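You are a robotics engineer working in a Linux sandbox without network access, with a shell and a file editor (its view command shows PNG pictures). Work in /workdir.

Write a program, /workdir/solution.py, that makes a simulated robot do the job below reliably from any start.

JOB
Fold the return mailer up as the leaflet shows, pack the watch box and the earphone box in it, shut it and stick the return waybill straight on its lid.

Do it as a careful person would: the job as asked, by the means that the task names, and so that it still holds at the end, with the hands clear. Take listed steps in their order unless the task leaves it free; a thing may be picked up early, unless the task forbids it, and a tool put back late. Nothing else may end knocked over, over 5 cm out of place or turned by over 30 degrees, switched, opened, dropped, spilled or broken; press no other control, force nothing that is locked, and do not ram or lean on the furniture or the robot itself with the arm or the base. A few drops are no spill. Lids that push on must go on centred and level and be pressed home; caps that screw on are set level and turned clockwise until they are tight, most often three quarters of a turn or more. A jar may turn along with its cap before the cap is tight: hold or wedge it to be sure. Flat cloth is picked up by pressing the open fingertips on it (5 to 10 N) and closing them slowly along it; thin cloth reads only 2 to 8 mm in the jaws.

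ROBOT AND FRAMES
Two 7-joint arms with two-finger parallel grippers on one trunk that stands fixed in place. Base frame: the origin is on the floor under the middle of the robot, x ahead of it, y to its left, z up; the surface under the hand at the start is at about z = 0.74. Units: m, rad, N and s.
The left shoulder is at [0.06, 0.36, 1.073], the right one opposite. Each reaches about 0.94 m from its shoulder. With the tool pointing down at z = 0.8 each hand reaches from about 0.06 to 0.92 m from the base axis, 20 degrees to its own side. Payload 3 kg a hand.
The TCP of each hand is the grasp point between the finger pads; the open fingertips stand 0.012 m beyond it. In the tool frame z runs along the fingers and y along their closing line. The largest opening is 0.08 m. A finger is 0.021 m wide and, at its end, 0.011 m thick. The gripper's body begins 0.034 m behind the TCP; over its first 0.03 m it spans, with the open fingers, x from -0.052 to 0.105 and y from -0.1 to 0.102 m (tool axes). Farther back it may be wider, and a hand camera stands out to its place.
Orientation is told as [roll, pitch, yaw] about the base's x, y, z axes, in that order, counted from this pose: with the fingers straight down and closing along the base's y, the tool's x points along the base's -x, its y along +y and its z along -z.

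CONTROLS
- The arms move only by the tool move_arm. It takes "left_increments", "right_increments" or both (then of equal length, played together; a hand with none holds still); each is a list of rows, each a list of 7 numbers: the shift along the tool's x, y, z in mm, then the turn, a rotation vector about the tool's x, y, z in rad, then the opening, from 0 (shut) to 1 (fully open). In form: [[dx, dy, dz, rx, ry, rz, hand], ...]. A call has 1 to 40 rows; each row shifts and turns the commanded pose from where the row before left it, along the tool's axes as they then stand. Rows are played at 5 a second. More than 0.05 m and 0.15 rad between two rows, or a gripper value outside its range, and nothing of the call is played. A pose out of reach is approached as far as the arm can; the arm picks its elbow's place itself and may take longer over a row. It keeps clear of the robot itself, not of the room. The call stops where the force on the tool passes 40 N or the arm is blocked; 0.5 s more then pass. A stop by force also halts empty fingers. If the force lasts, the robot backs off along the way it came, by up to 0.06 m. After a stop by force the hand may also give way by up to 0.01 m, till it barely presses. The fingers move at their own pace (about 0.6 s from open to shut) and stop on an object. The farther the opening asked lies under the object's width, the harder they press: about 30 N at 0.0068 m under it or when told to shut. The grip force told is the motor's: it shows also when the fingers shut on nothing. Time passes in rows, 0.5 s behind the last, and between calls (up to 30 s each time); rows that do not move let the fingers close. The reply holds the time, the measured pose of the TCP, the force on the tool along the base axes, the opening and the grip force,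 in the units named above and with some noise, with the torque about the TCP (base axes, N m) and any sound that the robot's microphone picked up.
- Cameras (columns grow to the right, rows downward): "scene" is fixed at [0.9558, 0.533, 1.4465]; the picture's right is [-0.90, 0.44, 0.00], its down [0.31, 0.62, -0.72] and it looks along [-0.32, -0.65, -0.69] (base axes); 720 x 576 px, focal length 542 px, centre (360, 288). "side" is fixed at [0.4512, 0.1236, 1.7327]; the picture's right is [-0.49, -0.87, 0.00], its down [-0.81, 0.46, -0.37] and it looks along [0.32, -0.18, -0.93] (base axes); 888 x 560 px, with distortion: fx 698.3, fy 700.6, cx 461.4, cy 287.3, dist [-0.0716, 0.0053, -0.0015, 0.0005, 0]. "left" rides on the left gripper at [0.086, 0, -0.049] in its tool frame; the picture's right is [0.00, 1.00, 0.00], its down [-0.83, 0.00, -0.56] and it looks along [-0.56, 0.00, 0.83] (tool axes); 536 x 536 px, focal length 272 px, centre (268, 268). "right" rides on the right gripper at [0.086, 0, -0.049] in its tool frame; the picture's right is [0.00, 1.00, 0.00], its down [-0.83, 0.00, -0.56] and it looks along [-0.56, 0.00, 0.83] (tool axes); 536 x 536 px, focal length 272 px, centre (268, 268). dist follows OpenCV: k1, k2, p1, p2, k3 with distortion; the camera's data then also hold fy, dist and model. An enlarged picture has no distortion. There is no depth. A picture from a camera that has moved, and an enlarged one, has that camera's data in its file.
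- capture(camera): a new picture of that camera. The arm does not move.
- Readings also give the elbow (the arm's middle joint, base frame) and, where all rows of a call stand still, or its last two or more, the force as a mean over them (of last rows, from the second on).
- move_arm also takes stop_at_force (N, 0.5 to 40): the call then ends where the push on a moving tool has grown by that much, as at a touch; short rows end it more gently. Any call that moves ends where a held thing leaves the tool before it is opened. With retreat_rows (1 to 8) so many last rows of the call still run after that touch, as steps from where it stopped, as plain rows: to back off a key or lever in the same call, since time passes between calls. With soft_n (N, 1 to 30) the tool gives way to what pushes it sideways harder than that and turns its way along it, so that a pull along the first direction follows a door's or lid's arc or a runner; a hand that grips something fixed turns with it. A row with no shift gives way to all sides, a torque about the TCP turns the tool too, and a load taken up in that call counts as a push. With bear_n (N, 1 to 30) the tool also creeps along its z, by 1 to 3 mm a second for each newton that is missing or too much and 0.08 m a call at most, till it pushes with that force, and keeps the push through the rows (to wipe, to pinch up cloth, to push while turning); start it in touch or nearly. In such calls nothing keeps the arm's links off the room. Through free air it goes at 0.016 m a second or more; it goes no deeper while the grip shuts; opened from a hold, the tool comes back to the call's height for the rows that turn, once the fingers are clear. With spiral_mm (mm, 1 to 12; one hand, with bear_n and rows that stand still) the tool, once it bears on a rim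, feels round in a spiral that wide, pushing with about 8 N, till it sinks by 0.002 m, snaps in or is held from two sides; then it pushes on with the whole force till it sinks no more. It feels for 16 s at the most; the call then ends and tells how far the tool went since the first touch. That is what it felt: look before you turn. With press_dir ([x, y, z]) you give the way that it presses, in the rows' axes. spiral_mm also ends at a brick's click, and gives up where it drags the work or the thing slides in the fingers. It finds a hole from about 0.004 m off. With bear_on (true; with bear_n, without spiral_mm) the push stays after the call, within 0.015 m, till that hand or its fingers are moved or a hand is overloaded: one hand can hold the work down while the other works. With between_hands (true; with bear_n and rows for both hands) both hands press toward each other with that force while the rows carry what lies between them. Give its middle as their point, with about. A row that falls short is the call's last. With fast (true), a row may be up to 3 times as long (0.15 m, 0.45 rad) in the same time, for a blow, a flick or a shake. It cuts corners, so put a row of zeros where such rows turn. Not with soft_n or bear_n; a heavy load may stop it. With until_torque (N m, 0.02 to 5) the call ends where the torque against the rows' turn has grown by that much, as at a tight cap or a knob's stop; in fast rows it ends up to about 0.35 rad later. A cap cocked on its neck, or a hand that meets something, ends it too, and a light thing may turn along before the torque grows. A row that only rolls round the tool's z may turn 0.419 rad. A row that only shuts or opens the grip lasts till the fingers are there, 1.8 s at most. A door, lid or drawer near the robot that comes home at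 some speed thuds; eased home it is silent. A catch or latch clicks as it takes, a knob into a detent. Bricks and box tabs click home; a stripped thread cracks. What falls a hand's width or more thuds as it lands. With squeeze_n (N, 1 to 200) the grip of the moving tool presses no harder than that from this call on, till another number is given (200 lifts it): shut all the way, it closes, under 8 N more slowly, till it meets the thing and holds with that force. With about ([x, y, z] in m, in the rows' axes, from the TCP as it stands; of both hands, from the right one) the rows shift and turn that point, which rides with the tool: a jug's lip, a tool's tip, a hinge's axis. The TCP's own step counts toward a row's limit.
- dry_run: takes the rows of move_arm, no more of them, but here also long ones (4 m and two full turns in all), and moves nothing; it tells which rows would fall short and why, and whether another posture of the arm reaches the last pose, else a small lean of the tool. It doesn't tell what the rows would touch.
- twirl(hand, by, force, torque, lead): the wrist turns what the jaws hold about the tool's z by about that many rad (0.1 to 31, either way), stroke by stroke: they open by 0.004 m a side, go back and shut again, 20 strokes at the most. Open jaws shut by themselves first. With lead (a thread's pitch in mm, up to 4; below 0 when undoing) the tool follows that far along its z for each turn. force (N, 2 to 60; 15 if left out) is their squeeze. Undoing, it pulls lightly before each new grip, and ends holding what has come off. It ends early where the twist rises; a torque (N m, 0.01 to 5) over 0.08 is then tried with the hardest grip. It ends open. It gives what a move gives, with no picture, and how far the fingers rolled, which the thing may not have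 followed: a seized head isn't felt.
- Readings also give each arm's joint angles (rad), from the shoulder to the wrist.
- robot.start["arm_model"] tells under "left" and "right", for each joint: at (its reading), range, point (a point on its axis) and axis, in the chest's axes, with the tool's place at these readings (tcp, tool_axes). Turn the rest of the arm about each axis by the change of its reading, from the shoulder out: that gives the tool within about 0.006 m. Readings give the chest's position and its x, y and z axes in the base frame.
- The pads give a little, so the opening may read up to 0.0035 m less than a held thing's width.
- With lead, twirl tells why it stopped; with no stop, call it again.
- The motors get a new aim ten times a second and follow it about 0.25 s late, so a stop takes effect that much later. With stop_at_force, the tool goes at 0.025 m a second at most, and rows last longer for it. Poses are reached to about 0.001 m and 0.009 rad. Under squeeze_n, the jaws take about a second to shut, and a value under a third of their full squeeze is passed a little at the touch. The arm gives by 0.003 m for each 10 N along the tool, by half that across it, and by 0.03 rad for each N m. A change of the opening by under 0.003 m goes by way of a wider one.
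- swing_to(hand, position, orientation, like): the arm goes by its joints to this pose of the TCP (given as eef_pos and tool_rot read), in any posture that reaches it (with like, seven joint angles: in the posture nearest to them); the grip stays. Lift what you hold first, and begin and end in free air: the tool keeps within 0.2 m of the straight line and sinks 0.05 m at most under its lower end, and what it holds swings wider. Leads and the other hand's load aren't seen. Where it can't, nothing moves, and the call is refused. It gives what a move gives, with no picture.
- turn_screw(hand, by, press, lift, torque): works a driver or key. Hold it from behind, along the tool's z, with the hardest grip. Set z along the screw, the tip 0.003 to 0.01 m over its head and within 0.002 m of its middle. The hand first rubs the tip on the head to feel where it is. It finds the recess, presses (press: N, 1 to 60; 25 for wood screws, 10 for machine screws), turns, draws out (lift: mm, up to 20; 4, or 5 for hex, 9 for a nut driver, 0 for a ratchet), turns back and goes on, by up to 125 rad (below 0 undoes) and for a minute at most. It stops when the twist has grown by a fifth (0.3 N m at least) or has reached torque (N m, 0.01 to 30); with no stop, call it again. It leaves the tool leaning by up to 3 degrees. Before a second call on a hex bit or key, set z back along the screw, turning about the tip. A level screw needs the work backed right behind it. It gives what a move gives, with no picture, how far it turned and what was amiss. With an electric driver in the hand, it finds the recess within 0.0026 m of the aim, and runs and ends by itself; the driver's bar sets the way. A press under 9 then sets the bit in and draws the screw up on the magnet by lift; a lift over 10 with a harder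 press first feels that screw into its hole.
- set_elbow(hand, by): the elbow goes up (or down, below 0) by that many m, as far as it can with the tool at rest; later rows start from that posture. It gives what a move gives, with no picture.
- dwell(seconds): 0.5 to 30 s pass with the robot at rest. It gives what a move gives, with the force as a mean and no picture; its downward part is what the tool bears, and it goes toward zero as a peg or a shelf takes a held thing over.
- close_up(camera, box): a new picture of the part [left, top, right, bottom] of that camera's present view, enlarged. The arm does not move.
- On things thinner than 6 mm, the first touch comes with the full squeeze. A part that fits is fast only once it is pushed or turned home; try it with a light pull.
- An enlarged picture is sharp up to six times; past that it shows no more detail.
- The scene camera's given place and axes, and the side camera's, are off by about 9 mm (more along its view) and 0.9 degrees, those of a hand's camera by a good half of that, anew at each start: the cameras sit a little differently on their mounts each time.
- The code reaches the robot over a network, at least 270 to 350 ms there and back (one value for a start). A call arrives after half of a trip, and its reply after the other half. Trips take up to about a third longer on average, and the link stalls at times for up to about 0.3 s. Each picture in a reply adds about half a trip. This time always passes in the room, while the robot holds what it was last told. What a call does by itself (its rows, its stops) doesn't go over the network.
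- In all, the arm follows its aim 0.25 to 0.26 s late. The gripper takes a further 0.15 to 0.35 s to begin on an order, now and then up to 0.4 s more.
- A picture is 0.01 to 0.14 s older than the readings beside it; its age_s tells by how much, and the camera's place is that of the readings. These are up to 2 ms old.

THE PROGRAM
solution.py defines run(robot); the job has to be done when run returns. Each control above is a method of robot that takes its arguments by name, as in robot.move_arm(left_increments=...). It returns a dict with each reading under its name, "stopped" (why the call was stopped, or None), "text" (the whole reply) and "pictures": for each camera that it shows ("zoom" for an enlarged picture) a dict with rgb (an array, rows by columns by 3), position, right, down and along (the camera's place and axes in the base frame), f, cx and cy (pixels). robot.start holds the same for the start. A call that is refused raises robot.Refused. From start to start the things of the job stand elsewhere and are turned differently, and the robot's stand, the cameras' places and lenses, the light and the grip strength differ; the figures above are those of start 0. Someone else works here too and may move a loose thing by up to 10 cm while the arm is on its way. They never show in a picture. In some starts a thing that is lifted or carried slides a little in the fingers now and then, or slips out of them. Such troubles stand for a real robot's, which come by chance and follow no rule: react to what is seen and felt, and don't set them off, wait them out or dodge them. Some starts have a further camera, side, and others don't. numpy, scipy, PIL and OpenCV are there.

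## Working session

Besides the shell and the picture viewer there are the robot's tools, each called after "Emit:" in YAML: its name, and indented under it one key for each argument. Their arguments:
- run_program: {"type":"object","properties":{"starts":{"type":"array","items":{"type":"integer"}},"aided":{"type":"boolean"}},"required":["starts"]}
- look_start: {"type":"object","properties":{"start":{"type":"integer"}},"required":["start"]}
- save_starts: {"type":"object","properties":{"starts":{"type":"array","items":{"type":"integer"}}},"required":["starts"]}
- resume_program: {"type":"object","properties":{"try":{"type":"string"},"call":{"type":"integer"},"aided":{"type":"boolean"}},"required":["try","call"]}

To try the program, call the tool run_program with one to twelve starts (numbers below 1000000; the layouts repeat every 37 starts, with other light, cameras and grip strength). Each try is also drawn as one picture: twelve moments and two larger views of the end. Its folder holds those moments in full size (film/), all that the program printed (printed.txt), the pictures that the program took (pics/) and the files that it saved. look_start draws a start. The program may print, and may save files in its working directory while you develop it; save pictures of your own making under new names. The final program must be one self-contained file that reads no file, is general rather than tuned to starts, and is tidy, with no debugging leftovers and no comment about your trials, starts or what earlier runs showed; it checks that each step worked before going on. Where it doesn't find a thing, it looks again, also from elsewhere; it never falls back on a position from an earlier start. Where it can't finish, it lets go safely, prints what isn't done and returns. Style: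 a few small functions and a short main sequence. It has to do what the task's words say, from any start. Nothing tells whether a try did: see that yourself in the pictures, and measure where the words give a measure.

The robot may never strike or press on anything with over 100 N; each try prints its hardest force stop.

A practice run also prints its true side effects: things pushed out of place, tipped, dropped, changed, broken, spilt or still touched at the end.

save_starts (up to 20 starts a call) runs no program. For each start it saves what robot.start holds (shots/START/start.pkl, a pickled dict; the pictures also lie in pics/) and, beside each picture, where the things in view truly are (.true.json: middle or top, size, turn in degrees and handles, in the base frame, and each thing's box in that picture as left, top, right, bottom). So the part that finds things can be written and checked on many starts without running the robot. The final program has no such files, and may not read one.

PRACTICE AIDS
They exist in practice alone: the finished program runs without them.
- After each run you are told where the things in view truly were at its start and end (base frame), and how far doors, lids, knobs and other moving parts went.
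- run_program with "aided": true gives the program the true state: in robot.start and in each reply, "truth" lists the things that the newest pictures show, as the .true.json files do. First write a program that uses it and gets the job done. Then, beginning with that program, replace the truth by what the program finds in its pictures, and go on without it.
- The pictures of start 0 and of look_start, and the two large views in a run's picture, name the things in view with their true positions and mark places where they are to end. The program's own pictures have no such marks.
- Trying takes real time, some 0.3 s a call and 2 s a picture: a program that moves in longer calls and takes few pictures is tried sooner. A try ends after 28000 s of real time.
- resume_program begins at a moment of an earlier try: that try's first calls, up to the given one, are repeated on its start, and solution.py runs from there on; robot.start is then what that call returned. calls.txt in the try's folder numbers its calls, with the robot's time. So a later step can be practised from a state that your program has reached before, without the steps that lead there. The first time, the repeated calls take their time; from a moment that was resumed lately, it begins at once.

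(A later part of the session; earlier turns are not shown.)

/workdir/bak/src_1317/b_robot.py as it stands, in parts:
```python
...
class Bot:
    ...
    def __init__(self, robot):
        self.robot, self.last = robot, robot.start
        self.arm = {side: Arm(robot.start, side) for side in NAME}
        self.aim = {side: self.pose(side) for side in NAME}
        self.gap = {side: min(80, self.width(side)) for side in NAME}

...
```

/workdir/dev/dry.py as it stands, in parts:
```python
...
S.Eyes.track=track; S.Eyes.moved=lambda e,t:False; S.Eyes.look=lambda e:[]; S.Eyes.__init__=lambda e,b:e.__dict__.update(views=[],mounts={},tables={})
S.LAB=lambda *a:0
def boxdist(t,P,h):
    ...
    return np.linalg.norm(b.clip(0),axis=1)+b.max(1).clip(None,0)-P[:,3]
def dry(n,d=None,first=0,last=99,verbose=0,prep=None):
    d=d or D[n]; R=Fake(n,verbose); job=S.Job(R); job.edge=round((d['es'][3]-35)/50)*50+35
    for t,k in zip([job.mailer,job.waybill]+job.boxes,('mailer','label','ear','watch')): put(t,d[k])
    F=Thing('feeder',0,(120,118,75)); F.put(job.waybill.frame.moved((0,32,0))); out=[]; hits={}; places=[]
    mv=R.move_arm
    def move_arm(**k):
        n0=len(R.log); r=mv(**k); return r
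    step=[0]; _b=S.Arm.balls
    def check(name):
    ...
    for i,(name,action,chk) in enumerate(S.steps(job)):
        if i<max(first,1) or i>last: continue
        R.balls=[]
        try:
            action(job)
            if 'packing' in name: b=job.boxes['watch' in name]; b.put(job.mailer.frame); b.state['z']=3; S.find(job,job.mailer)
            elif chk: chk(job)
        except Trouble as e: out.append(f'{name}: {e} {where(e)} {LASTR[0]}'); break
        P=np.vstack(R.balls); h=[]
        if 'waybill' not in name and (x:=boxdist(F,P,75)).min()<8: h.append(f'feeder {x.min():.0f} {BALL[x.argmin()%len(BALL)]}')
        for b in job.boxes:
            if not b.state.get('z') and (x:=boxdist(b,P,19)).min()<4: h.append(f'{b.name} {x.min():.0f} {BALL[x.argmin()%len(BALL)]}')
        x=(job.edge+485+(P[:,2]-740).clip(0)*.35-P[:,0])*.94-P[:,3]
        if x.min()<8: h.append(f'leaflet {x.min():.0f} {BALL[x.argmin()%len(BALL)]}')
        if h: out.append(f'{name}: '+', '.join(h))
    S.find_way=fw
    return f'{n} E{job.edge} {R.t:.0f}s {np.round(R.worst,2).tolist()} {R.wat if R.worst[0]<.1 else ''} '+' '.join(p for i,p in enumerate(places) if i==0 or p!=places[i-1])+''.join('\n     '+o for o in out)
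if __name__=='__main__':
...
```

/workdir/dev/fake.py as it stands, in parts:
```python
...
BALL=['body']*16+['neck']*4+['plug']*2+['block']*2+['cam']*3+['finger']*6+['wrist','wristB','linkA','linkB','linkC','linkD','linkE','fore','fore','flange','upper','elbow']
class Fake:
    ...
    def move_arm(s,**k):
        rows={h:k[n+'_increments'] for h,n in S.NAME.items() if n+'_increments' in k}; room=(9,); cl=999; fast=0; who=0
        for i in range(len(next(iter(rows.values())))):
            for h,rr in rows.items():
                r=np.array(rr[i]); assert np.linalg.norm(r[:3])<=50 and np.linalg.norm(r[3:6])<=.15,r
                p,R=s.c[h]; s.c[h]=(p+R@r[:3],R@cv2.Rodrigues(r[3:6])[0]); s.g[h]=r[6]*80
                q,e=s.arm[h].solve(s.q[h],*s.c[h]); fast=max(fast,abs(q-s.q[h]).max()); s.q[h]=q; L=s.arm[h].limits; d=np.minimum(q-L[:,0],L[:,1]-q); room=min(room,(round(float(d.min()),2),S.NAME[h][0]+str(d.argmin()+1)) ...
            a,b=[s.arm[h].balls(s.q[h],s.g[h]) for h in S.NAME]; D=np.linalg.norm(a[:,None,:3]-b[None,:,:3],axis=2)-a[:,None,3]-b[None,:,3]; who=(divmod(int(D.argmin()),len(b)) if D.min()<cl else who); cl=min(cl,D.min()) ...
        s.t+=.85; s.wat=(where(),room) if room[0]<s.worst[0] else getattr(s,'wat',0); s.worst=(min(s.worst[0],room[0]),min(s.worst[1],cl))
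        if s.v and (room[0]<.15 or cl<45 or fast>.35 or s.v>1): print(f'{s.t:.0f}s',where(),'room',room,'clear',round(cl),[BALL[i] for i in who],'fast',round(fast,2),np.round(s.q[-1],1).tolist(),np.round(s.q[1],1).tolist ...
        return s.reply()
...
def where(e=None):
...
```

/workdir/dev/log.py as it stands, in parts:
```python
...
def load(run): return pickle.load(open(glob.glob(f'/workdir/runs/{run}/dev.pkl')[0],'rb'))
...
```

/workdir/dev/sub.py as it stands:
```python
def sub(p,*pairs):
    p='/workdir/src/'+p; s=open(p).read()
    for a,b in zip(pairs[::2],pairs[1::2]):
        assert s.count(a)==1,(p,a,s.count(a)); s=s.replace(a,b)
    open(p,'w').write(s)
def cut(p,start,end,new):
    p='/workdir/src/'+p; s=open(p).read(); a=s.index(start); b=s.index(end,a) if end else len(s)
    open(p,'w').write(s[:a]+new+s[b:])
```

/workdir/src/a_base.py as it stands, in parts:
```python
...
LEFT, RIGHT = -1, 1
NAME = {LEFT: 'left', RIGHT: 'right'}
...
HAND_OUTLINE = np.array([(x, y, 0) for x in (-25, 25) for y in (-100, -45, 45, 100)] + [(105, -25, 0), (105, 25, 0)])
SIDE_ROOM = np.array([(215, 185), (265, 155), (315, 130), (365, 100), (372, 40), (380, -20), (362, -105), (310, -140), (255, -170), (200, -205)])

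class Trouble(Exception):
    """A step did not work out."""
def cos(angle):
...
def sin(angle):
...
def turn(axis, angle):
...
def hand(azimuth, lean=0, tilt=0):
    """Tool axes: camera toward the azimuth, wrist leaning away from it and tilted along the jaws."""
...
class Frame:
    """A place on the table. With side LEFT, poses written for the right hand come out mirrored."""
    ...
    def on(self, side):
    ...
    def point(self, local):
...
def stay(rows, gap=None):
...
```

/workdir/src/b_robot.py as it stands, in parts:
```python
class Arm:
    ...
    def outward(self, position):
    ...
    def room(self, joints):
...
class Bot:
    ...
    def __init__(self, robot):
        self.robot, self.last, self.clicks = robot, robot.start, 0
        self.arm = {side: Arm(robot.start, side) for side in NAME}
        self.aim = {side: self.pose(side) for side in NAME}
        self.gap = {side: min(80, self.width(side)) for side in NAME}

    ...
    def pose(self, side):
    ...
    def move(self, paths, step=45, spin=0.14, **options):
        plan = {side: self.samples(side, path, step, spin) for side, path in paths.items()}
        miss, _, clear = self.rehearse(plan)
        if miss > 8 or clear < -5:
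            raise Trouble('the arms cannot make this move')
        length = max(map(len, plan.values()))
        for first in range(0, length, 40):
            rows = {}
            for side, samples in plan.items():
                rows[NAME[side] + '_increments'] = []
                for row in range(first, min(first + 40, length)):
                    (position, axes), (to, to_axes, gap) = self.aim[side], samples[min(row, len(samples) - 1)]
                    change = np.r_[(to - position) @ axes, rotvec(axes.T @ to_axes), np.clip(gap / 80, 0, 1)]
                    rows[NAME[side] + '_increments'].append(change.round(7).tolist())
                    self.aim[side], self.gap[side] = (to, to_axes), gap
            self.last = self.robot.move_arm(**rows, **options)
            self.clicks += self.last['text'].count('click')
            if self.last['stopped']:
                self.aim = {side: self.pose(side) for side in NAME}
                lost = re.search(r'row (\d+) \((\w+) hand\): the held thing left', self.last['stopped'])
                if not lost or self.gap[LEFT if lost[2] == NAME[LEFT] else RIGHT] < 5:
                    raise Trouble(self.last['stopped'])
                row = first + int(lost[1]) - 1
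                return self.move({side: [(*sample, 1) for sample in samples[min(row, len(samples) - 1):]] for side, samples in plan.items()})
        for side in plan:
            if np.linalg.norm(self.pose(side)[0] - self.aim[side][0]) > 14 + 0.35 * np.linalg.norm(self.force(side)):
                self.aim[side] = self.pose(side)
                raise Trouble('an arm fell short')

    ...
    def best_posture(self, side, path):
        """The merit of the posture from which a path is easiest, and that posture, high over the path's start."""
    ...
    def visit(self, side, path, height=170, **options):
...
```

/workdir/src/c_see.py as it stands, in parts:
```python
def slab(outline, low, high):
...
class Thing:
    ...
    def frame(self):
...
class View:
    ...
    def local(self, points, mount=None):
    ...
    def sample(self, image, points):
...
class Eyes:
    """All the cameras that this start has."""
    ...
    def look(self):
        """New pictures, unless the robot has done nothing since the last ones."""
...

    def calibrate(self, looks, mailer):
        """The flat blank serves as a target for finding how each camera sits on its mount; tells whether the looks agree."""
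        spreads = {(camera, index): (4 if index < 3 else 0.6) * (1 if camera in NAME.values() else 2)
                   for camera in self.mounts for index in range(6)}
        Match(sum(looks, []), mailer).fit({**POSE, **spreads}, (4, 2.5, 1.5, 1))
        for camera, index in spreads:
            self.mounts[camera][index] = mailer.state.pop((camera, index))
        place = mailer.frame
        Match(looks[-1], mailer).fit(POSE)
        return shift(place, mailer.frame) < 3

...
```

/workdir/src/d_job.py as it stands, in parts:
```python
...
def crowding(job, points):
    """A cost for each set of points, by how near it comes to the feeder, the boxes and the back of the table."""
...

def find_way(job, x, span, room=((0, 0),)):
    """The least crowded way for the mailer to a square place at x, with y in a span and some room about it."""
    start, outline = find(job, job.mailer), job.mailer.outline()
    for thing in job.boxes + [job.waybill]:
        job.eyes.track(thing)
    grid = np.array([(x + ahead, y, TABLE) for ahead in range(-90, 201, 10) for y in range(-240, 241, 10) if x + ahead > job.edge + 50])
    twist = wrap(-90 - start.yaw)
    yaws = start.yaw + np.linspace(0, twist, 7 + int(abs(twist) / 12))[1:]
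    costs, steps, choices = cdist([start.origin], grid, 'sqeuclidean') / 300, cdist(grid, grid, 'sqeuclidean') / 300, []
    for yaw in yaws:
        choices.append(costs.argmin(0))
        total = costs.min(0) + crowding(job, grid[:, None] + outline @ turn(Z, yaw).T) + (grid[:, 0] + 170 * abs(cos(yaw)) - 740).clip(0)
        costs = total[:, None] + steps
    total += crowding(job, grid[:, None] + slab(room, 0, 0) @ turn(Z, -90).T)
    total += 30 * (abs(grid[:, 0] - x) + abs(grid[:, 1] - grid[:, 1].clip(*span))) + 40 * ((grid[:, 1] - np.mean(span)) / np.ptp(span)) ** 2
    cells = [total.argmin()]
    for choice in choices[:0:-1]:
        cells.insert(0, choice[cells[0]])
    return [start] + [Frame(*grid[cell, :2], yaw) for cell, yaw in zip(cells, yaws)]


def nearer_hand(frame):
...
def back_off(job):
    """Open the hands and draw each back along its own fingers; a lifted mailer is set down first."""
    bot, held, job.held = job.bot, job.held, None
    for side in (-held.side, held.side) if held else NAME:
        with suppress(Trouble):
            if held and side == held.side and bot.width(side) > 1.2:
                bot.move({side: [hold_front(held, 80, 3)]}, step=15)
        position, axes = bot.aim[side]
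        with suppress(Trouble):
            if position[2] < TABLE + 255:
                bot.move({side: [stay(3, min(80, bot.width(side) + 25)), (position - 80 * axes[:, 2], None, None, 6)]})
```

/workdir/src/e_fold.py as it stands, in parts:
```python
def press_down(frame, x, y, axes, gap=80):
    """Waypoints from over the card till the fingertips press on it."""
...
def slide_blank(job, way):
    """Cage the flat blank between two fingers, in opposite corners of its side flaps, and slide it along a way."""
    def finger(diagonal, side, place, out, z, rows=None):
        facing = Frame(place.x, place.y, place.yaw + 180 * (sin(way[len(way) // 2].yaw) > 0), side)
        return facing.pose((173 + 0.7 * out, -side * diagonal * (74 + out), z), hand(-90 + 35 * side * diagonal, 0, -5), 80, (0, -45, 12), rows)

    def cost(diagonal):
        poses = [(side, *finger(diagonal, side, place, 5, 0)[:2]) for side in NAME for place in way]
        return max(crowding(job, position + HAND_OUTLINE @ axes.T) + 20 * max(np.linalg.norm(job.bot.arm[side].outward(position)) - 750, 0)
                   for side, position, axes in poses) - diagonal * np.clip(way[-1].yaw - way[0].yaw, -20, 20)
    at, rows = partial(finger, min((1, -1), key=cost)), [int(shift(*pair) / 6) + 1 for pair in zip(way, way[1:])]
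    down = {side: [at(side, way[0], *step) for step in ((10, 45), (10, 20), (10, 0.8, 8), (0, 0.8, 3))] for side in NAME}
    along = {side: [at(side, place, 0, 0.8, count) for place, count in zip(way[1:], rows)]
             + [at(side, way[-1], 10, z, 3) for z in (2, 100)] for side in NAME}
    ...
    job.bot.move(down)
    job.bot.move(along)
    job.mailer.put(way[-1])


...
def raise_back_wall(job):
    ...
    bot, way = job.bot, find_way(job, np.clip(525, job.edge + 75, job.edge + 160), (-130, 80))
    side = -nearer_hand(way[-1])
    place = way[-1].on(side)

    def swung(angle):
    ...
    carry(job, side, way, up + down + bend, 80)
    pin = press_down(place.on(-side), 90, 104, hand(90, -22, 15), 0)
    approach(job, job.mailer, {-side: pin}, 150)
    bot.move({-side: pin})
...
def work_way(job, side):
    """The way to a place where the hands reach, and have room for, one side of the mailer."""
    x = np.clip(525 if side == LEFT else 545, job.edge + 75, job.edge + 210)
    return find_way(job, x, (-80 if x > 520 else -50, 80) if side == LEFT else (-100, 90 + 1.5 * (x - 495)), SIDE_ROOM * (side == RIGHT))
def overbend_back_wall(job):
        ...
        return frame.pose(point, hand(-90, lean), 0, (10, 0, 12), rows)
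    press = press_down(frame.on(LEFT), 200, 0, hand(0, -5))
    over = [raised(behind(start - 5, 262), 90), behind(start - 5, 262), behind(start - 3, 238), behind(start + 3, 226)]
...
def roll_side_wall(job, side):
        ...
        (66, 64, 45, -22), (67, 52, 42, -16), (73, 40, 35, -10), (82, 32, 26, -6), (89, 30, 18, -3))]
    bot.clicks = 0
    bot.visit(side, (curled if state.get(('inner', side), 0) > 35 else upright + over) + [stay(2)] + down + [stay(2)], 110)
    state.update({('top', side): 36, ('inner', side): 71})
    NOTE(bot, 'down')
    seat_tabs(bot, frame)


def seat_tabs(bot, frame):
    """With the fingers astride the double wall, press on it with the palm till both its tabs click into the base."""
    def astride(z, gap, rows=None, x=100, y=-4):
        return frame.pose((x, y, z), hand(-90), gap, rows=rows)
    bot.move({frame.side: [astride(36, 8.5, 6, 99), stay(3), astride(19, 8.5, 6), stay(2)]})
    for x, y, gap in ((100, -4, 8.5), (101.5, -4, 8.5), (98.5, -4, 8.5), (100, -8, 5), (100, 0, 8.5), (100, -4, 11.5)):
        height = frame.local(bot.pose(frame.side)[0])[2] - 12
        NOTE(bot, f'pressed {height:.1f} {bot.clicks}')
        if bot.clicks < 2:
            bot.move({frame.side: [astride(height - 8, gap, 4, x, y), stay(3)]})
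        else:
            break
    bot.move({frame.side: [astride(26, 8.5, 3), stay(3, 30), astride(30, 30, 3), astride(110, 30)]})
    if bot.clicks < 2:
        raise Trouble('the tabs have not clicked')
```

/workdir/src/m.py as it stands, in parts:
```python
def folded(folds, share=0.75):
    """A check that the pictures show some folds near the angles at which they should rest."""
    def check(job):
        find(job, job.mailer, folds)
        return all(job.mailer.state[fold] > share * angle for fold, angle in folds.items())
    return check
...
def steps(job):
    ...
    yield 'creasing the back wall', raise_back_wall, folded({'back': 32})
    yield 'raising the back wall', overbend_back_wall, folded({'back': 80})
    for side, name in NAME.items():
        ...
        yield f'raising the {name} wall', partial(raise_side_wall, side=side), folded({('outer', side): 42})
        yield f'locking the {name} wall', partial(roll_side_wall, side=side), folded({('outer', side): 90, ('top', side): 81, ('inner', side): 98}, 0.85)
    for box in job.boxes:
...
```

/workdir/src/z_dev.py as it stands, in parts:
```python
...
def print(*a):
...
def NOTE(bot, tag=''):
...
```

```bash
cd /workdir; cat > /tmp/g.py <<'EOF'
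import sys; sys.path.insert(0,'/workdir/dev')
from log import *
for run,a,b in (('063_start17',210,267),('063_start2',240,297),('063_start2',365,423),('063_start9',183,240),('064_start17',209,230),('065_start17',102,107)):
    print(run)
    for n,t,r in load(run)['log']:
        if a<=n<=b and r['call']=='move_arm':
            s='left' if 'left_increments' in r['args'] else 'right'
            print(' ',n,s[0],'cmd %.1f'%(r['args'][s+'_increments'][-1][6]*80),'w %.1f'%(r[s+'_grip_width']*1000),'grip',r[s+'_gripper_force'],'z %.1f'%(r[s+'_eef_pos'][2]*1000-752),'F',r[s+'_contact_force'],'T',r[s+'_torque'],[e[:150] for e in r['extra'] if 'pictures' not in e and 'mean' not in e][:2])
EOF
python3 /tmp/g.py | cut -c1-260
```

```text
063_start17
  210 l cmd 18.0 w 18.7 grip 1.1 z 31.7 F [0.2, -3.3, 1.4] T [-0.02, -0.02, 0.02] ["left joints allow a turn about the tool's z of: [5.061, -1.222]"]
  211 l cmd 18.0 w 18.7 grip 1.4 z 29.1 F [-1.3, -4.1, 1.8] T [-0.09, 0.0, 0.03] ["left joints allow a turn about the tool's z of: [5.061, -1.222]"]
  212 l cmd 8.5 w 8.8 grip 15.1 z 25.5 F [-1.9, -0.8, 17.5] T [0.06, -0.01, 0.13] ["left joints allow a turn about the tool's z of: [4.887, -1.047]"]
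  221 l cmd 8.5 w 8.7 grip 14.5 z 24.3 F [-2.1, -1.7, 17.9] T [0.07, -0.04, 0.2] ["left joints allow a turn about the tool's z of: [4.887, -1.047]"]
  230 l cmd 8.5 w 8.8 grip 15.0 z 23.5 F [0.6, -5.2, 17.7] T [0.09, -0.01, 0.15] ["left joints allow a turn about the tool's z of: [4.887, -1.047]"]
  239 l cmd 8.5 w 8.8 grip 14.7 z 22.3 F [-4.2, 4.3, 19.9] T [0.05, 0.04, 0.14] ["left joints allow a turn about the tool's z of: [4.887, -1.047]"]
  248 l cmd 5.0 w 8.8 grip 23.4 z 21.8 F [8.4, -3.0, 17.4] T [0.16, 0.17, 0.27] ["left joints allow a turn about the tool's z of: [4.887, -1.222]"]
  257 l cmd 8.5 w 9.6 grip 4.4 z 19.6 F [-3.1, -3.3, 14.9] T [0.04, 0.3, 0.2] ["left joints allow a turn about the tool's z of: [4.887, -1.047]"]
  266 l cmd 11.5 w 11.9 grip 0.1 z 18.4 F [5.2, -0.2, 15.6] T [-0.05, 0.67, -0.03] ["left joints allow a turn about the tool's z of: [4.887, -1.047]"]
  267 l cmd 30.0 w 29.8 grip 0.1 z 110.1 F [-1.0, 0.4, -0.4] T [0.05, 0.01, -0.01] ["left joints allow a turn about the tool's z of: [4.887, -1.222]"]
063_start2
  240 l cmd 18.0 w 18.8 grip 2.2 z 30.4 F [-1.2, -2.8, 1.5] T [-0.07, 0.03, 0.03] ["left joints allow a turn about the tool's z of: [5.061, -1.222]", 'stops so far: 1']
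  241 l cmd 18.0 w 18.4 grip 1.5 z 28.3 F [-0.2, -2.5, 0.1] T [-0.03, 0.04, 0.05] ["left joints allow a turn about the tool's z of: [5.061, -1.222]", 'stops so far: 1']
  242 l cmd 8.5 w 8.7 grip 14.0 z 22.3 F [0.0, 0.8, 6.3] T [0.03, 0.09, -0.05] ["left joints allow a turn about the tool's z of: [4.887, -1.222]", 'stops so far: 1']
  251 l cmd 8.5 w 8.7 grip 14.9 z 22.2 F [-0.4, 1.1, 19.7] T [0.06, 0.19, 0.06] ["left joints allow a turn about the tool's z of: [4.887, -1.222]", 'stops so far: 1']
  260 l cmd 8.5 w 8.7 grip 15.1 z 22.0 F [-2.5, 1.6, 22.2] T [0.06, 0.2, 0.1] ["left joints allow a turn about the tool's z of: [4.887, -1.222]", 'stops so far: 1']
  269 l cmd 8.5 w 8.8 grip 15.1 z 21.8 F [-1.4, 4.3, 21.9] T [0.06, 0.06, 0.1] ["left joints allow a turn about the tool's z of: [4.887, -1.222]", 'stops so far: 1']
  278 l cmd 5.0 w 8.8 grip 15.2 z 21.6 F [7.5, -1.1, 19.9] T [0.05, 0.26, 0.11] ["left joints allow a turn about the tool's z of: [4.887, -1.222]", 'stops so far: 1']
  287 l cmd 8.5 w 8.8 grip 15.6 z 21.1 F [-7.4, 2.4, 23.1] T [0.0, 0.09, 0.03] ["left joints allow a turn about the tool's z of: [4.887, -1.222]", 'stops so far: 1']
  296 l cmd 11.5 w 12.3 grip 1.2 z 19.5 F [0.5, 0.9, 19.4] T [-0.08, 0.52, -0.08] ["left joints allow a turn about the tool's z of: [4.887, -1.222]", 'stops so far: 1']
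  297 l cmd 30.0 w 30.4 grip 0.1 z 109.7 F [0.5, 0.4, -0.9] T [-0.03, 0.03, 0.01] ["left joints allow a turn about the tool's z of: [4.887, -0.175]", 'stops so far: 1']
063_start2
  365 l cmd 0.0 w 0.0 grip 17.3 z 286.2 F [-0.2, 0.3, -0.6] T [-0.04, -0.02, -0.02] ["left joints allow a turn about the tool's z of: [4.014, -1.92]", 'stops so far: 2']
  366 l cmd 80.0 w 79.8 grip 0.1 z 91.3 F [0.1, 0.5, 0.4] T [0.0, 0.01, 0.01] ["left joints allow a turn about the tool's z of: [2.443, -3.142]", 'stops so far: 2']
  367 l cmd 18.0 w 18.2 grip 0.0 z 30.0 F [0.1, -1.2, 0.5] T [-0.01, 0.0, 0.0] ["left joints allow a turn about the tool's z of: [4.887, -2.443]", 'stops so far: 2']
  368 l cmd 8.5 w 9.1 grip 10.5 z 25.6 F [-2.3, 0.5, 14.1] T [-0.03, 0.02, 0.02] ["left joints allow a turn about the tool's z of: [4.887, -2.094]", 'stops so far: 2']
  377 l cmd 8.5 w 9.1 grip 10.1 z 24.1 F [-0.1, 1.7, 13.6] T [-0.03, 0.01, -0.01] ["left joints allow a turn about the tool's z of: [4.887, -2.094]", 'stops so far: 2']
  386 l cmd 8.5 w 9.1 grip 10.2 z 23.3 F [-0.5, -2.5, 14.0] T [-0.08, 0.02, -0.04] ["left joints allow a turn about the tool's z of: [4.887, -2.269]", 'stops so far: 2']
  395 l cmd 8.5 w 9.1 grip 10.9 z 22.5 F [-0.8, 4.4, 15.3] T [-0.03, -0.01, -0.01] ["left joints allow a turn about the tool's z of: [4.887, -2.094]", 'stops so far: 2']
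  404 l cmd 5.0 w 9.0 grip 13.3 z 22.2 F [4.3, 0.5, 14.7] T [0.0, -0.02, 0.01] ["left joints allow a turn about the tool's z of: [4.887, -2.094]", 'stops so far: 2']
  413 l cmd 8.5 w 9.4 grip 4.2 z 19.8 F [-4.3, -1.0, 12.3] T [-0.05, 0.25, -0.04] ["left joints allow a turn about the tool's z of: [4.887, -2.094]", 'stops so far: 2']
  422 l cmd 11.5 w 10.9 grip 0.5 z 18.8 F [3.8, -1.4, 13.7] T [0.01, 0.52, 0.02] ["left joints allow a turn about the tool's z of: [4.887, -1.92]", 'heard: click, click']
  423 l cmd 30.0 w 29.7 grip 0.1 z 110.7 F [0.1, -0.4, -0.3] T [-0.03, -0.01, -0.02] ["left joints allow a turn about the tool's z of: [4.189, -2.269]", 'stops so far: 2']
063_start9
  183 l cmd 18.0 w 22.5 grip 11.8 z 33.9 F [0.5, -5.4, 9.5] T [-0.06, -0.02, 0.19] ["left joints allow a turn about the tool's z of: [5.061, -1.396]"]
  184 l cmd 18.0 w 20.8 grip 8.0 z 33.1 F [1.1, -4.4, 8.1] T [-0.1, 0.0, 0.15] ["left joints allow a turn about the tool's z of: [5.061, -1.396]"]
  185 l cmd 8.5 w 10.1 grip 5.4 z 23.0 F [0.1, -2.3, 9.9] T [0.05, 0.07, 0.1] ["left joints allow a turn about the tool's z of: [4.887, -1.047]"]
  194 l cmd 8.5 w 9.2 grip 4.0 z 20.9 F [0.2, -2.3, 11.1] T [0.16, 0.18, 0.23] ["left joints allow a turn about the tool's z of: [4.887, -1.222]"]
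  203 l cmd 8.5 w 9.6 grip 4.4 z 19.3 F [-2.3, -2.1, 15.2] T [0.07, 0.49, 0.18] ["left joints allow a turn about the tool's z of: [4.887, -1.222]"]
  212 l cmd 8.5 w 9.6 grip 4.3 z 18.5 F [-4.1, 2.5, 17.6] T [0.01, -0.61, 0.0] ["left joints allow a turn about the tool's z of: [4.887, -1.222]"]
  221 l cmd 5.0 w 9.1 grip 12.1 z 18.4 F [6.1, -2.0, 15.7] T [0.0, 0.3, 0.11] ["left joints allow a turn about the tool's z of: [4.887, -1.222]"]
  230 l cmd 8.5 w 9.4 grip 4.6 z 18.4 F [-7.4, 1.6, 18.6] T [-0.04, 0.09, -0.14] ["left joints allow a turn about the tool's z of: [4.887, -1.222]"]
  239 l cmd 11.5 w 10.9 grip 0.2 z 18.5 F [2.7, 0.3, 16.1] T [-0.04, -0.3, -0.08] ["left joints allow a turn about the tool's z of: [4.887, -1.222]"]
  240 l cmd 30.0 w 29.7 grip 0.0 z 108.8 F [0.6, -0.2, -0.4] T [-0.01, 0.02, 0.06] ["left joints allow a turn about the tool's z of: [0.524, -1.222]"]
064_start17
  210 l cmd 0.0 w 0.1 grip 30.9 z 256.2 F [-0.4, -0.6, 0.0] T [0.02, -0.01, 0.01] ["left joints allow a turn about the tool's z of: [4.363, -1.571]"]
  212 l cmd 0.0 w 0.1 grip 31.4 z 285.5 F [0.3, 0.8, 0.8] T [-0.03, 0.02, 0.01] ["left joints allow a turn about the tool's z of: [4.712, -1.571]"]
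  213 l cmd 10.0 w 10.0 grip 0.1 z 97.6 F [0.3, 0.1, -0.3] T [0.03, 0.01, -0.01] ["left joints allow a turn about the tool's z of: [4.538, -2.618]"]
  215 l cmd 18.0 w 19.2 grip 8.5 z 34.7 F [-0.5, -1.0, 14.2] T [-0.07, 0.07, 0.04] ["left joints allow a turn about the tool's z of: [5.061, -1.222]"]
  216 l cmd 18.0 w 18.6 grip 2.0 z 32.3 F [-0.3, -3.1, 1.1] T [-0.04, 0.03, 0.02] ["left joints allow a turn about the tool's z of: [5.061, -1.222]"]
  217 l cmd 18.0 w 18.5 grip 1.1 z 29.9 F [-0.3, -3.2, 3.1] T [-0.08, 0.03, 0.03] ["left joints allow a turn about the tool's z of: [5.061, -1.222]"]
  218 l cmd 8.5 w 8.8 grip 14.2 z 33.9 F [0.0, -1.1, -4.0] T [0.24, -0.18, -0.06] ["left joints allow a turn about the tool's z of: [4.887, -1.047]"]
  219 l cmd 8.5 w 8.8 grip 13.7 z 28.8 F [-3.1, 1.1, 10.9] T [0.06, -0.13, 0.02] ["left joints allow a turn about the tool's z of: [4.887, -1.047]"]
  220 l cmd 12.0 w 11.9 grip 0.6 z 29.3 F [-0.3, -2.0, 1.0] T [-0.01, -0.01, -0.03] ["left joints allow a turn about the tool's z of: [4.887, -1.047]"]
  221 l cmd 12.0 w 11.8 grip 0.7 z 21.2 F [-2.2, -1.2, 9.6] T [-0.04, 0.22, -0.03] ["left joints allow a turn about the tool's z of: [4.887, -1.047]"]
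  222 l cmd 12.0 w 11.8 grip 0.6 z 19.7 F [-1.0, -0.2, 17.1] T [-0.05, 0.28, -0.11] ["left joints allow a turn about the tool's z of: [4.887, -1.047]"]
  223 l cmd 8.5 w 9.1 grip 6.6 z 19.6 F [-1.8, -0.8, 16.2] T [-0.02, 0.2, -0.09] ["left joints allow a turn about the tool's z of: [4.887, -1.047]"]
  224 l cmd 12.0 w 12.6 grip 0.9 z 21.6 F [-0.2, -0.2, 2.1] T [-0.07, -0.08, 0.0] ["left joints allow a turn about the tool's z of: [4.887, -1.047]"]
  225 l cmd 12.0 w 12.5 grip 0.0 z 18.7 F [-3.7, 1.2, 25.3] T [-0.12, 0.63, -0.14] ["left joints allow a turn about the tool's z of: [4.887, -1.047]"]
  226 l cmd 8.5 w 9.8 grip 10.8 z 18.9 F [-0.8, -0.5, 23.6] T [-0.15, 0.88, -0.21] ["left joints allow a turn about the tool's z of: [4.887, -1.047]"]
  227 l cmd 12.0 w 12.4 grip 0.6 z 21.5 F [0.3, 0.5, 2.2] T [-0.06, -0.05, 0.0] ["left joints allow a turn about the tool's z of: [4.887, -1.047]"]
  228 l cmd 30.0 w 30.5 grip 1.0 z 25.2 F [-0.9, -1.0, 1.1] T [0.02, 0.03, 0.01] ["left joints allow a turn about the tool's z of: [4.887, -1.047]"]
  229 l cmd 30.0 w 30.5 grip 0.0 z 110.5 F [0.2, -1.1, -0.2] T [0.02, 0.0, 0.03] ["left joints allow a turn about the tool's z of: [4.887, -1.047]"]
065_start17
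  106 l cmd 50.0 w 50.3 grip 0.0 z 105.9 F [0.5, -1.0, 0.9] T [0.04, 0.02, -0.01] ["left joints allow a turn about the tool's z of: [3.491, -3.142]"]
  107 l cmd 75.3 w 75.4 grip 0.0 z 184.8 F [0.1, 0.1, 0.1] T [0.01, 0.01, -0.02] ["left joints allow a turn about the tool's z of: [3.491, -3.142]"]
```

```bash
cd /workdir; cat > /tmp/e.py <<'EOF'
import sys; sys.path.insert(0,'/workdir/dev')
from sub import *
cut('e_fold.py','    bot.clicks = 0\n',None,'''    bot.visit(side, (curled if state.get(('inner', side), 0) > 35 else upright + over) + [stay(2)] + down + [stay(2)], 110)
    state.update({('outer', side): 50, ('top', side): 38, ('inner', side): 71})
    NOTE(bot, 'down')
    seat_tabs(bot, frame)
    if job.eyes.share('card', frame.point(list(product((120, 130, 140), (-30, 0, 30), [0]))), NAME[side]) > 0.5:
        raise Trouble('the wall has sprung open again')
    state.update({('outer', side): 90, ('top', side): 81, ('inner', side): 98, ('front ear', side): 90, ('back ear', side): 90})


def seat_tabs(bot, frame):
    """With the fingers lightly astride the double wall, rub the palm on it till its tabs click into the base."""
    def astride(z, rows, gap=0, x=0, y=0):
        return frame.pose((100 + x, y - 4, z), hand(-90), gap, rows=rows)
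    for squeeze, (stage, path) in product((6, 4, 9), enumerate((
            [astride(30, 6, 18), stay(7, 0)], [astride(13, 8), stay(4)],
            [astride(11, 3, 0, *shift) for shift in ((1.5, 0), (-1.5, 0), (0, 3), (0, -3), (0, 0))] + [stay(4)]))):
        bot.move({frame.side: path}, squeeze_n=squeeze)
        NOTE(bot, f'pressed {squeeze} {stage} {frame.local(bot.pose(frame.side)[0])[2] - 12:.1f}')
        if stage and 'click' in bot.last['text']:
            break
    bot.move({frame.side: [astride(26, 3), stay(4, 30), astride(30, 3, 30), astride(140, None, 30)]}, squeeze_n=200)
''')
sub('b_robot.py',"        self.robot, self.last, self.clicks = robot, robot.start, 0\n","        self.robot, self.last = robot, robot.start\n",
 "            self.clicks += self.last['text'].count('click')\n","")
sub('c_see.py',"    def calibrate(self",'''    def share(self, colour, points, camera):
        """How many of some points show a colour in a camera's new picture."""
        view = next(view for view in self.look() if view.camera == camera)
        return view.sample(view.masks[colour].astype(np.float32), points[None]).mean()

    def calibrate(self''')
sub('d_job.py',"(position - 80 * axes[:, 2], None, None, 6)]})","(position - 80 * axes[:, 2], None, None, 6)]}, squeeze_n=200)")
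sub('m.py',"partial(roll_side_wall, side=side), folded({('outer', side): 90, ('top', side): 81, ('inner', side): 98}, 0.85)","partial(roll_side_wall, side=side), None",
  "overbend_back_wall, folded({'back': 80})","overbend_back_wall, folded({'back': 80, 'lid': 0})",
  "job.mailer.state[fold] > share * angle for fold, angle in folds.items()","job.mailer.state[fold] > share * angle for fold, angle in folds.items() if angle")
sub('e_fold.py',"press_down(frame.on(LEFT), 200, 0, hand(0, -5))","press_down(frame.on(LEFT), 210, 0, hand(0, -12))",
 "20 * max(np.linalg.norm(job.bot.arm[side].outward(position)) - 750, 0)","20 * max(abs(np.linalg.norm(job.bot.arm[side].outward(position)) - 550) - 200, 0)")
EOF
python3 /tmp/e.py; ./mk cheat=1
cat > /tmp/d.py <<'EOF'
import sys; sys.path.insert(0,'/workdir/dev')
from dry import *
S.Eyes.share=lambda *a:0
def one(n): return dry(n,first=int(sys.argv[1]),last=int(sys.argv[2]),verbose=int(sys.argv[3]))
from multiprocessing import Pool
for r in Pool(2).imap(one,[int(a) for a in sys.argv[4:]] or range(37)): print(r,flush=True)
EOF
cp /tmp/d.py dev/d.py; sed -i 's/^S.LAB=lambda \*a:0/S.LAB=lambda *a:0; S.Eyes.share=lambda *a:0/' dev/dry.py; export OMP_NUM_THREADS=1; python3 dev/d.py 1 1 0 | cut -c1-220
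```

```text
0 E485 21s [0.49, 86.56]  (575,-130)
     raising the front wall: the arms cannot make this move raise_front_wall:847>bring_to_edge:841>slide_blank:830 [26.8, -5.2, 85.56]
1 E385 71s [0.31, 33.13]  (475,50)
2 E285 106s [0.11, 33.13]  (375,0)
3 E385 64s [0.33, 33.13]  (475,60)
4 E385 74s [0.16, 33.13]  (475,40)
5 E285 72s [0.14, 33.13]  (375,-40)
6 E385 76s [0.5, 33.13]  (475,-130)[37, -1, 46] (475,-130)[33, -1, 54]
7 E335 85s [0.39, 33.13]  (425,-130)
8 E385 66s [0.33, 33.13]  (475,-60)
9 E435 62s [0.4, 33.13]  (525,-110)
10 E385 73s [0.18, 33.13]  (475,-40)
11 E285 85s [0.25, 33.13]  (375,-90)
     raising the front wall: feeder 5 body
12 E335 81s [0.13, 33.13]  (425,-10)[24, 64, -8] (425,-10)[22, 90, -8]
13 E335 81s [0.18, 33.13]  (425,-30)
14 E335 78s [0.33, 33.13]  (425,-100)
     raising the front wall: feeder -11 body
15 E335 88s [0.13, 33.13]  (425,10)
16 E385 74s [0.16, 33.13]  (475,-10)[24, 92, -7] (475,-10)[24, 94, -7]
17 E335 82s [0.22, 33.13]  (425,-40)
18 E385 65s [0.27, 33.13]  (475,-40)
19 E435 63s [0.38, 33.13]  (525,-40)
20 E335 83s [0.25, 33.13]  (425,50)
21 E435 62s [0.28, 33.13]  (525,0)
22 E435 72s [0.28, 33.13]  (525,0)
23 E335 94s [0.33, 33.13]  (425,-80)
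24 E435 65s [0.34, 33.13]  (525,20)
25 E335 84s [0.17, 33.13]  (425,-60)
26 E385 72s [0.4, 33.13]  (475,-130)[55, -18, 39] (475,-130)[58, -18, 39]
27 E335 86s [0.14, 33.13]  (425,-50)
28 E335 83s [0.13, 33.13]  (425,-10)
29 E435 28s [0.42, 33.14]  (525,-70)
30 E335 90s [0.33, 33.13]  (425,-80)
31 E385 64s [0.45, 33.13]  (475,-110)
32 E285 86s [0.12, 33.13]  (375,-70)
33 E335 78s [0.13, 33.13]  (425,10)
34 E285 86s [0.07, 33.13] ('raise_front_wall:847>bring_to_edge:837>find_way:729>find:690>park:680', (0.07, 'l2')) (375,-30)
35 E435 72s [0.6, 33.13]  (525,-130)[66, 28, -10] (525,-130)[94, 130, -10]
     raising the front wall: watch box 0 finger
36 E335 84s [0.31, 33.13]  (425,-90)
```

```bash
cd /workdir; export OMP_NUM_THREADS=1; cat > /tmp/c.py <<'EOF'
import sys; sys.path.insert(0,'/workdir/dev')
from dry import *
sb=S.slide_blank
def slide(job,way):
    def finger(diagonal, side, place, out, z, rows=None):
        facing = Frame(place.x, place.y, place.yaw + 180 * (sin(way[len(way) // 2].yaw) > 0), side)
        return facing.pose((173 + 0.7 * out, -side * diagonal * (74 + out), z), hand(-90 + 35 * side * diagonal, 0, -5), 80, (0, -45, 12), rows)
    print('way',[(int(p.x),int(p.y),int(p.yaw)) for p in way])
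    for d in (1,-1):
        for s in NAME:
            P=[finger(d,s,p,5,0) for p in way]
            print('  ',d,s,'r',[int(np.linalg.norm(job.bot.arm[s].outward(p[0]))) for p in P],'crowd',int(max(S.crowding(job,p[0]+HAND_OUTLINE@p[1].T) for p in P)),'best %.2f'%job.bot.best_posture(s,P)[0])
    sb(job,way)
S.slide_blank=slide
for n in (14,11,7,32,2,0): print(dry(n,first=1,last=1)[:150])
EOF
python3 /tmp/c.py
```

```text
way [(467, -160, -78), (435, -140, -79), (425, -140, -81), (425, -140, -83), (425, -130, -84), (425, -120, -86), (425, -110, -88), (425, -100, -90)]
   1 -1 r [600, 567, 565, 570, 569, 568, 568, 567] crowd 0 best 0.92
   1 1 r [336, 304, 290, 286, 285, 285, 285, 286] crowd 0 best 0.39
   -1 -1 r [489, 453, 447, 446, 437, 428, 420, 412] crowd 0 best 0.63
   -1 1 r [544, 512, 498, 493, 491, 488, 486, 483] crowd 261 best 0.89
14 E335 78s [0.33, 33.13]  (425,-100)
     raising the front wall: feeder -11 body
way [(449, -95, -87), (405, -100, -87), (405, -100, -88), (395, -100, -88), (385, -100, -89), (375, -100, -89), (375, -90, -90)]
   1 -1 r [575, 543, 545, 538, 531, 525, 521] crowd 0 best 0.82
   1 1 r [315, 272, 271, 261, 252, 242, 247] crowd 0 best 0.26
   -1 -1 r [423, 400, 400, 394, 388, 382, 374] crowd 0 best 0.35
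   -1 1 r [516, 471, 470, 459, 447, 436, 438] crowd 76 best 0.77
11 E285 85s [0.25, 33.13]  (375,-90)
     raising the front wall: feeder 5 body
way [(508, -102, -126), (505, -110, -122), (495, -120, -118), (485, -120, -114), (475, -130, -110), (465, -140, -106), (455, -140, -102), (445, -140, -98), (435, -140, -94), (425, -130, -90)]
   1 -1 r [738, 730, 717, 698, 685, 671, 651, 631, 611, 584] crowd 0 best 0.89
   1 1 r [347, 337, 322, 312, 300, 289, 283, 278, 275, 275] crowd 0 best 0.24
   -1 -1 r [530, 522, 511, 495, 486, 480, 469, 459, 450, 435] crowd 32 best 0.90
   -1 1 r [456, 464, 465, 467, 468, 469, 471, 472, 474, 477] crowd 0 best 0.61
7 E335 85s [0.39, 33.13]  (425,-130)
way [(431, -61, -110), (425, -70, -107), (415, -70, -104), (405, -70, -101), (395, -70, -98), (385, -70, -95), (375, -70, -92), (375, -70, -90)]
   1 -1 r [610, 602, 585, 568, 552, 535, 518, 509] crowd 0 best 0.89
   1 1 r [302, 291, 283, 275, 268, 262, 255, 258] crowd 0 best -0.13
   -1 -1 r [409, 405, 394, 383, 374, 365, 358, 358] crowd 0 best 0.50
   -1 1 r [440, 441, 440, 439, 438, 437, 436, 444] crowd 0 best 0.60
32 E285 86s [0.12, 33.13]  (375,-70)
way [(473, 23, -97), (445, 20, -95), (435, 10, -94), (415, 0, -93), (395, 0, -92), (385, 0, -91), (375, 0, -90)]
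   1 -1 r [573, 545, 536, 519, 497, 485, 473] crowd 0 best 0.88
   1 1 r [388, 366, 352, 331, 317, 310, 304] crowd 0 best 0.47
   -1 -1 r [375, 351, 347, 336, 319, 311, 304] crowd 0 best 0.44
   -1 1 r [549, 526, 517, 498, 483, 478, 472] crowd 0 best 0.88
2 E285 106s [0.11, 33.13]  (375,0)
way [(680, -90, 127), (615, -80, 135), (595, -70, 143), (585, -70, 152), (575, -70, 160), (565, -70, 169), (555, -70, 177)]
   1 -1 r [676, 591, 549, 525, 505, 490, 480] crowd 15 best -2.45
   1 1 r [628, 591, 599, 615, 630, 643, 656] crowd 59 best 0.97
   -1 -1 r [604, 564, 561, 576, 594, 613, 633] crowd 0 best -0.03
   -1 1 r [818, 771, 767, 766, 763, 757, 748] crowd 0 best -9.00
0 E485 21s [0.49, 86.56]  (575,-130)
     raising the front wall: the arms cannot make this move raise_front_wall:847>bring_to_edge:841>slide_blank:83
```

```bash
cd /workdir; export OMP_NUM_THREADS=1; cat > /tmp/e.py <<'EOF'
import sys; sys.path.insert(0,'/workdir/dev')
from sub import *
cut('e_fold.py','    def finger(diagonal, side, place','    at, rows = partial(finger','''    middle = way[len(way) // 2].yaw
    facing = 180 * (sin(middle) > 0)

    def finger(diagonal, side, place, out, z, rows=None):
        flip = -1 if cos(middle + facing + 90 + 35 * diagonal - 30 * side) < -0.4 else 1
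        corner, axes = (173 + 0.7 * out, -side * diagonal * (74 + out), z), hand(35 * side * diagonal - 90 * flip, 0, -5 * flip)
        return Frame(place.x, place.y, place.yaw + facing, side).pose(corner, axes, 80, (0, -45 * flip, 12), rows)

    def cost(diagonal):
        poses = [(side, finger(diagonal, side, place, 5, 0)) for side in NAME for place in way]
        return max(awkwardness(job, side, pose) for side, pose in poses) - diagonal * np.clip(way[-1].yaw - way[0].yaw, -20, 20)
''')
sub('d_job.py',"def find_way(",'''def awkwardness(job, side, waypoint):
    """A cost for a hand's pose low over the table, by what it comes near and by the arm's reach."""
    position, axes, _, _ = waypoint
    reach = np.linalg.norm(job.bot.arm[side].outward(position))
    return crowding(job, position + HAND_OUTLINE @ axes.T) + 20 * max(reach - 750, 0) + 3 * max(330 - reach, 0)


def find_way(''',
"crowding(job, grid[:, None] + slab(room, 0, 0) @ turn(Z, -90).T)","crowding(job, grid[:, None] + slab(room, 0, 0) @ turn(Z, -90).T)")
sub('a_base.py',"SIDE_ROOM = np.array([(215, 185),","SIDE_ROOM = np.array([(130, 150), (170, 100), (170, 170), (215, 185), (250, 80),")
sub('e_fold.py','''    side = -nearer_hand(way[-1])
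    place = way[-1].on(side)
''','''    pins = {side: press_down(way[-1].on(-side), 90, 104, hand(90, -22, 15), 0) for side in NAME}
    side = min(NAME, key=lambda side: awkwardness(job, -side, pins[side][-2]) - side * way[-1].y / 10)
    place, pin = way[-1].on(side), pins[side]
''',"    pin = press_down(place.on(-side), 90, 104, hand(90, -22, 15), 0)\n","",
"job.edge + 75, job.edge + 210)","job.edge + 75, job.edge + 225 + 15 * side)")
sub('../dev/dry.py',"P=np.vstack(R.balls); h=[]","P=np.vstack(R.balls); h=[]; BALL=BALL0",
 "def dry(n,","BALL0=BALL+['corner']*4\ndef dry(n,")
sub('../dev/fake.py',"s.balls+=[a,b]","s.balls+=[np.vstack([x,np.c_[s.c[h][0]+np.array([(u,v,-38) for u in (-12,12) for v in (-96,96)])@s.c[h][1].T,[5]*4]]) for h,x in zip(S.NAME,(a,b))]",
 "s.worst=(min(s.worst[0],room[0]),min(s.worst[1],cl))","s.wcl=(where(),[BALL[i] for i in who]) if cl<s.worst[1] else getattr(s,'wcl',0); s.worst=(min(s.worst[0],room[0]),min(s.worst[1],cl))")
sub('../dev/dry.py',"if R.worst[0]<.1 else ''} '","if R.worst[0]<.06 else ''} {R.wcl if R.worst[1]<18 else ''} '",
 "(x:=boxdist(b,P,19)).min()<4","(x:=boxdist(b,P,19)).min()<2")
EOF
python3 /tmp/e.py; ./mk cheat=1; timeout 570 python3 dev/d.py 1 99 0 0 2 12 21 15 20 1 3 34 11 14 5 6 35 | cut -c1-250
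```

```text
0 E485 884s [0.27, 33.13]   (575,-130) (560,-120) (560,-70)[81, 151, -20] (560,-70)[103, 212, -20] (560,-10) (540,-130)
     raising the front wall: watch box -2 finger
     raising the back wall: watch box -4 finger
2 E285 1034s [0.0, 33.13] ('raise_back_wall:888>carry:789>hold:778>approach:699', (0.0, 'l4'))  (375,0) (445,0) (495,10) (525,110) (505,-10) (505,-40)
12 E335 663s [0.11, 33.13]   (425,-10)[24, 64, -8] (425,-10)[22, 90, -8] (495,-10) (525,0) (545,140) (505,20) (505,-40)
     packing the watch box: the arms cannot make this move pack:1072 [16.03, -2.51, 388.36]
21 E435 906s [0.2, 33.13]   (525,0) (545,140) (505,20)
15 E335 935s [0.07, 33.13]   (425,10) (495,10)[48, -18, 18] (525,30)[32, -23, 12] (525,30) (545,160) (505,20) (505,-10)
20 E335 925s [0.08, -1.59]  ('roll_side_wall:1018>seat_tabs:1035', ['linkC', 'wristB']) (425,50) (495,50) (525,50) (545,160)[36, -16, 55] (505,20) (505,-10)
     creasing the back wall: earphone box -5 corner
1 E385 861s [0.13, -1.41]  ('roll_side_wall:1018>seat_tabs:1035', ['linkC', 'wristB']) (475,50) (525,50) (545,160) (505,20) (505,0)
3 E385 847s [0.2, -2.06]  ('roll_side_wall:1018>seat_tabs:1035', ['linkC', 'wristB']) (475,60) (525,60) (545,160) (505,20) (505,10)
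34 E285 973s [0.07, 33.13]   (375,-30) (445,-30) (495,-30) (525,90) (505,-10) (505,-40)
     packing the earphone box: leaflet -11 corner
11 E285 937s [0.12, 33.13]   (375,-90) (445,-80) (495,-50) (525,60) (505,-90) (505,-70)
     raising the front wall: feeder 5 body
14 E335 876s [0.07, 27.84]   (425,-100) (495,-70)[50, 11, -18] (525,-70)[29, -3, -18] (525,-70)[29, 24, -18] (545,70)[38, -1, -25] (505,-40) (505,-50)
5 E285 936s [0.02, 33.13] ('stick_waybill:1172', (0.02, 'r4'))  (375,-40) (445,-40) (495,-30) (525,40) (505,-20) (505,-40)
6 E385 860s [0.16, 16.4]  ('fold_ears:960', ['neck', 'linkA']) (475,-130)[37, -1, 46] (475,-130)[33, -1, 54] (525,-130)[32, -19, 40] (525,-80)[44, 20, -8] (525,-80)[73, 125, -8] (545,-10) (505,-80)
35 E435 869s [0.08, 14.32]  ('fold_ears:960', ['neck', 'linkA']) (525,-130)[66, 28, -10] (525,-130)[94, 130, -10] (525,-80)[95, 80, -20] (525,-80)[135, 128, -20] (545,-30) (505,-110)
     raising the front wall: watch box 0 finger
```

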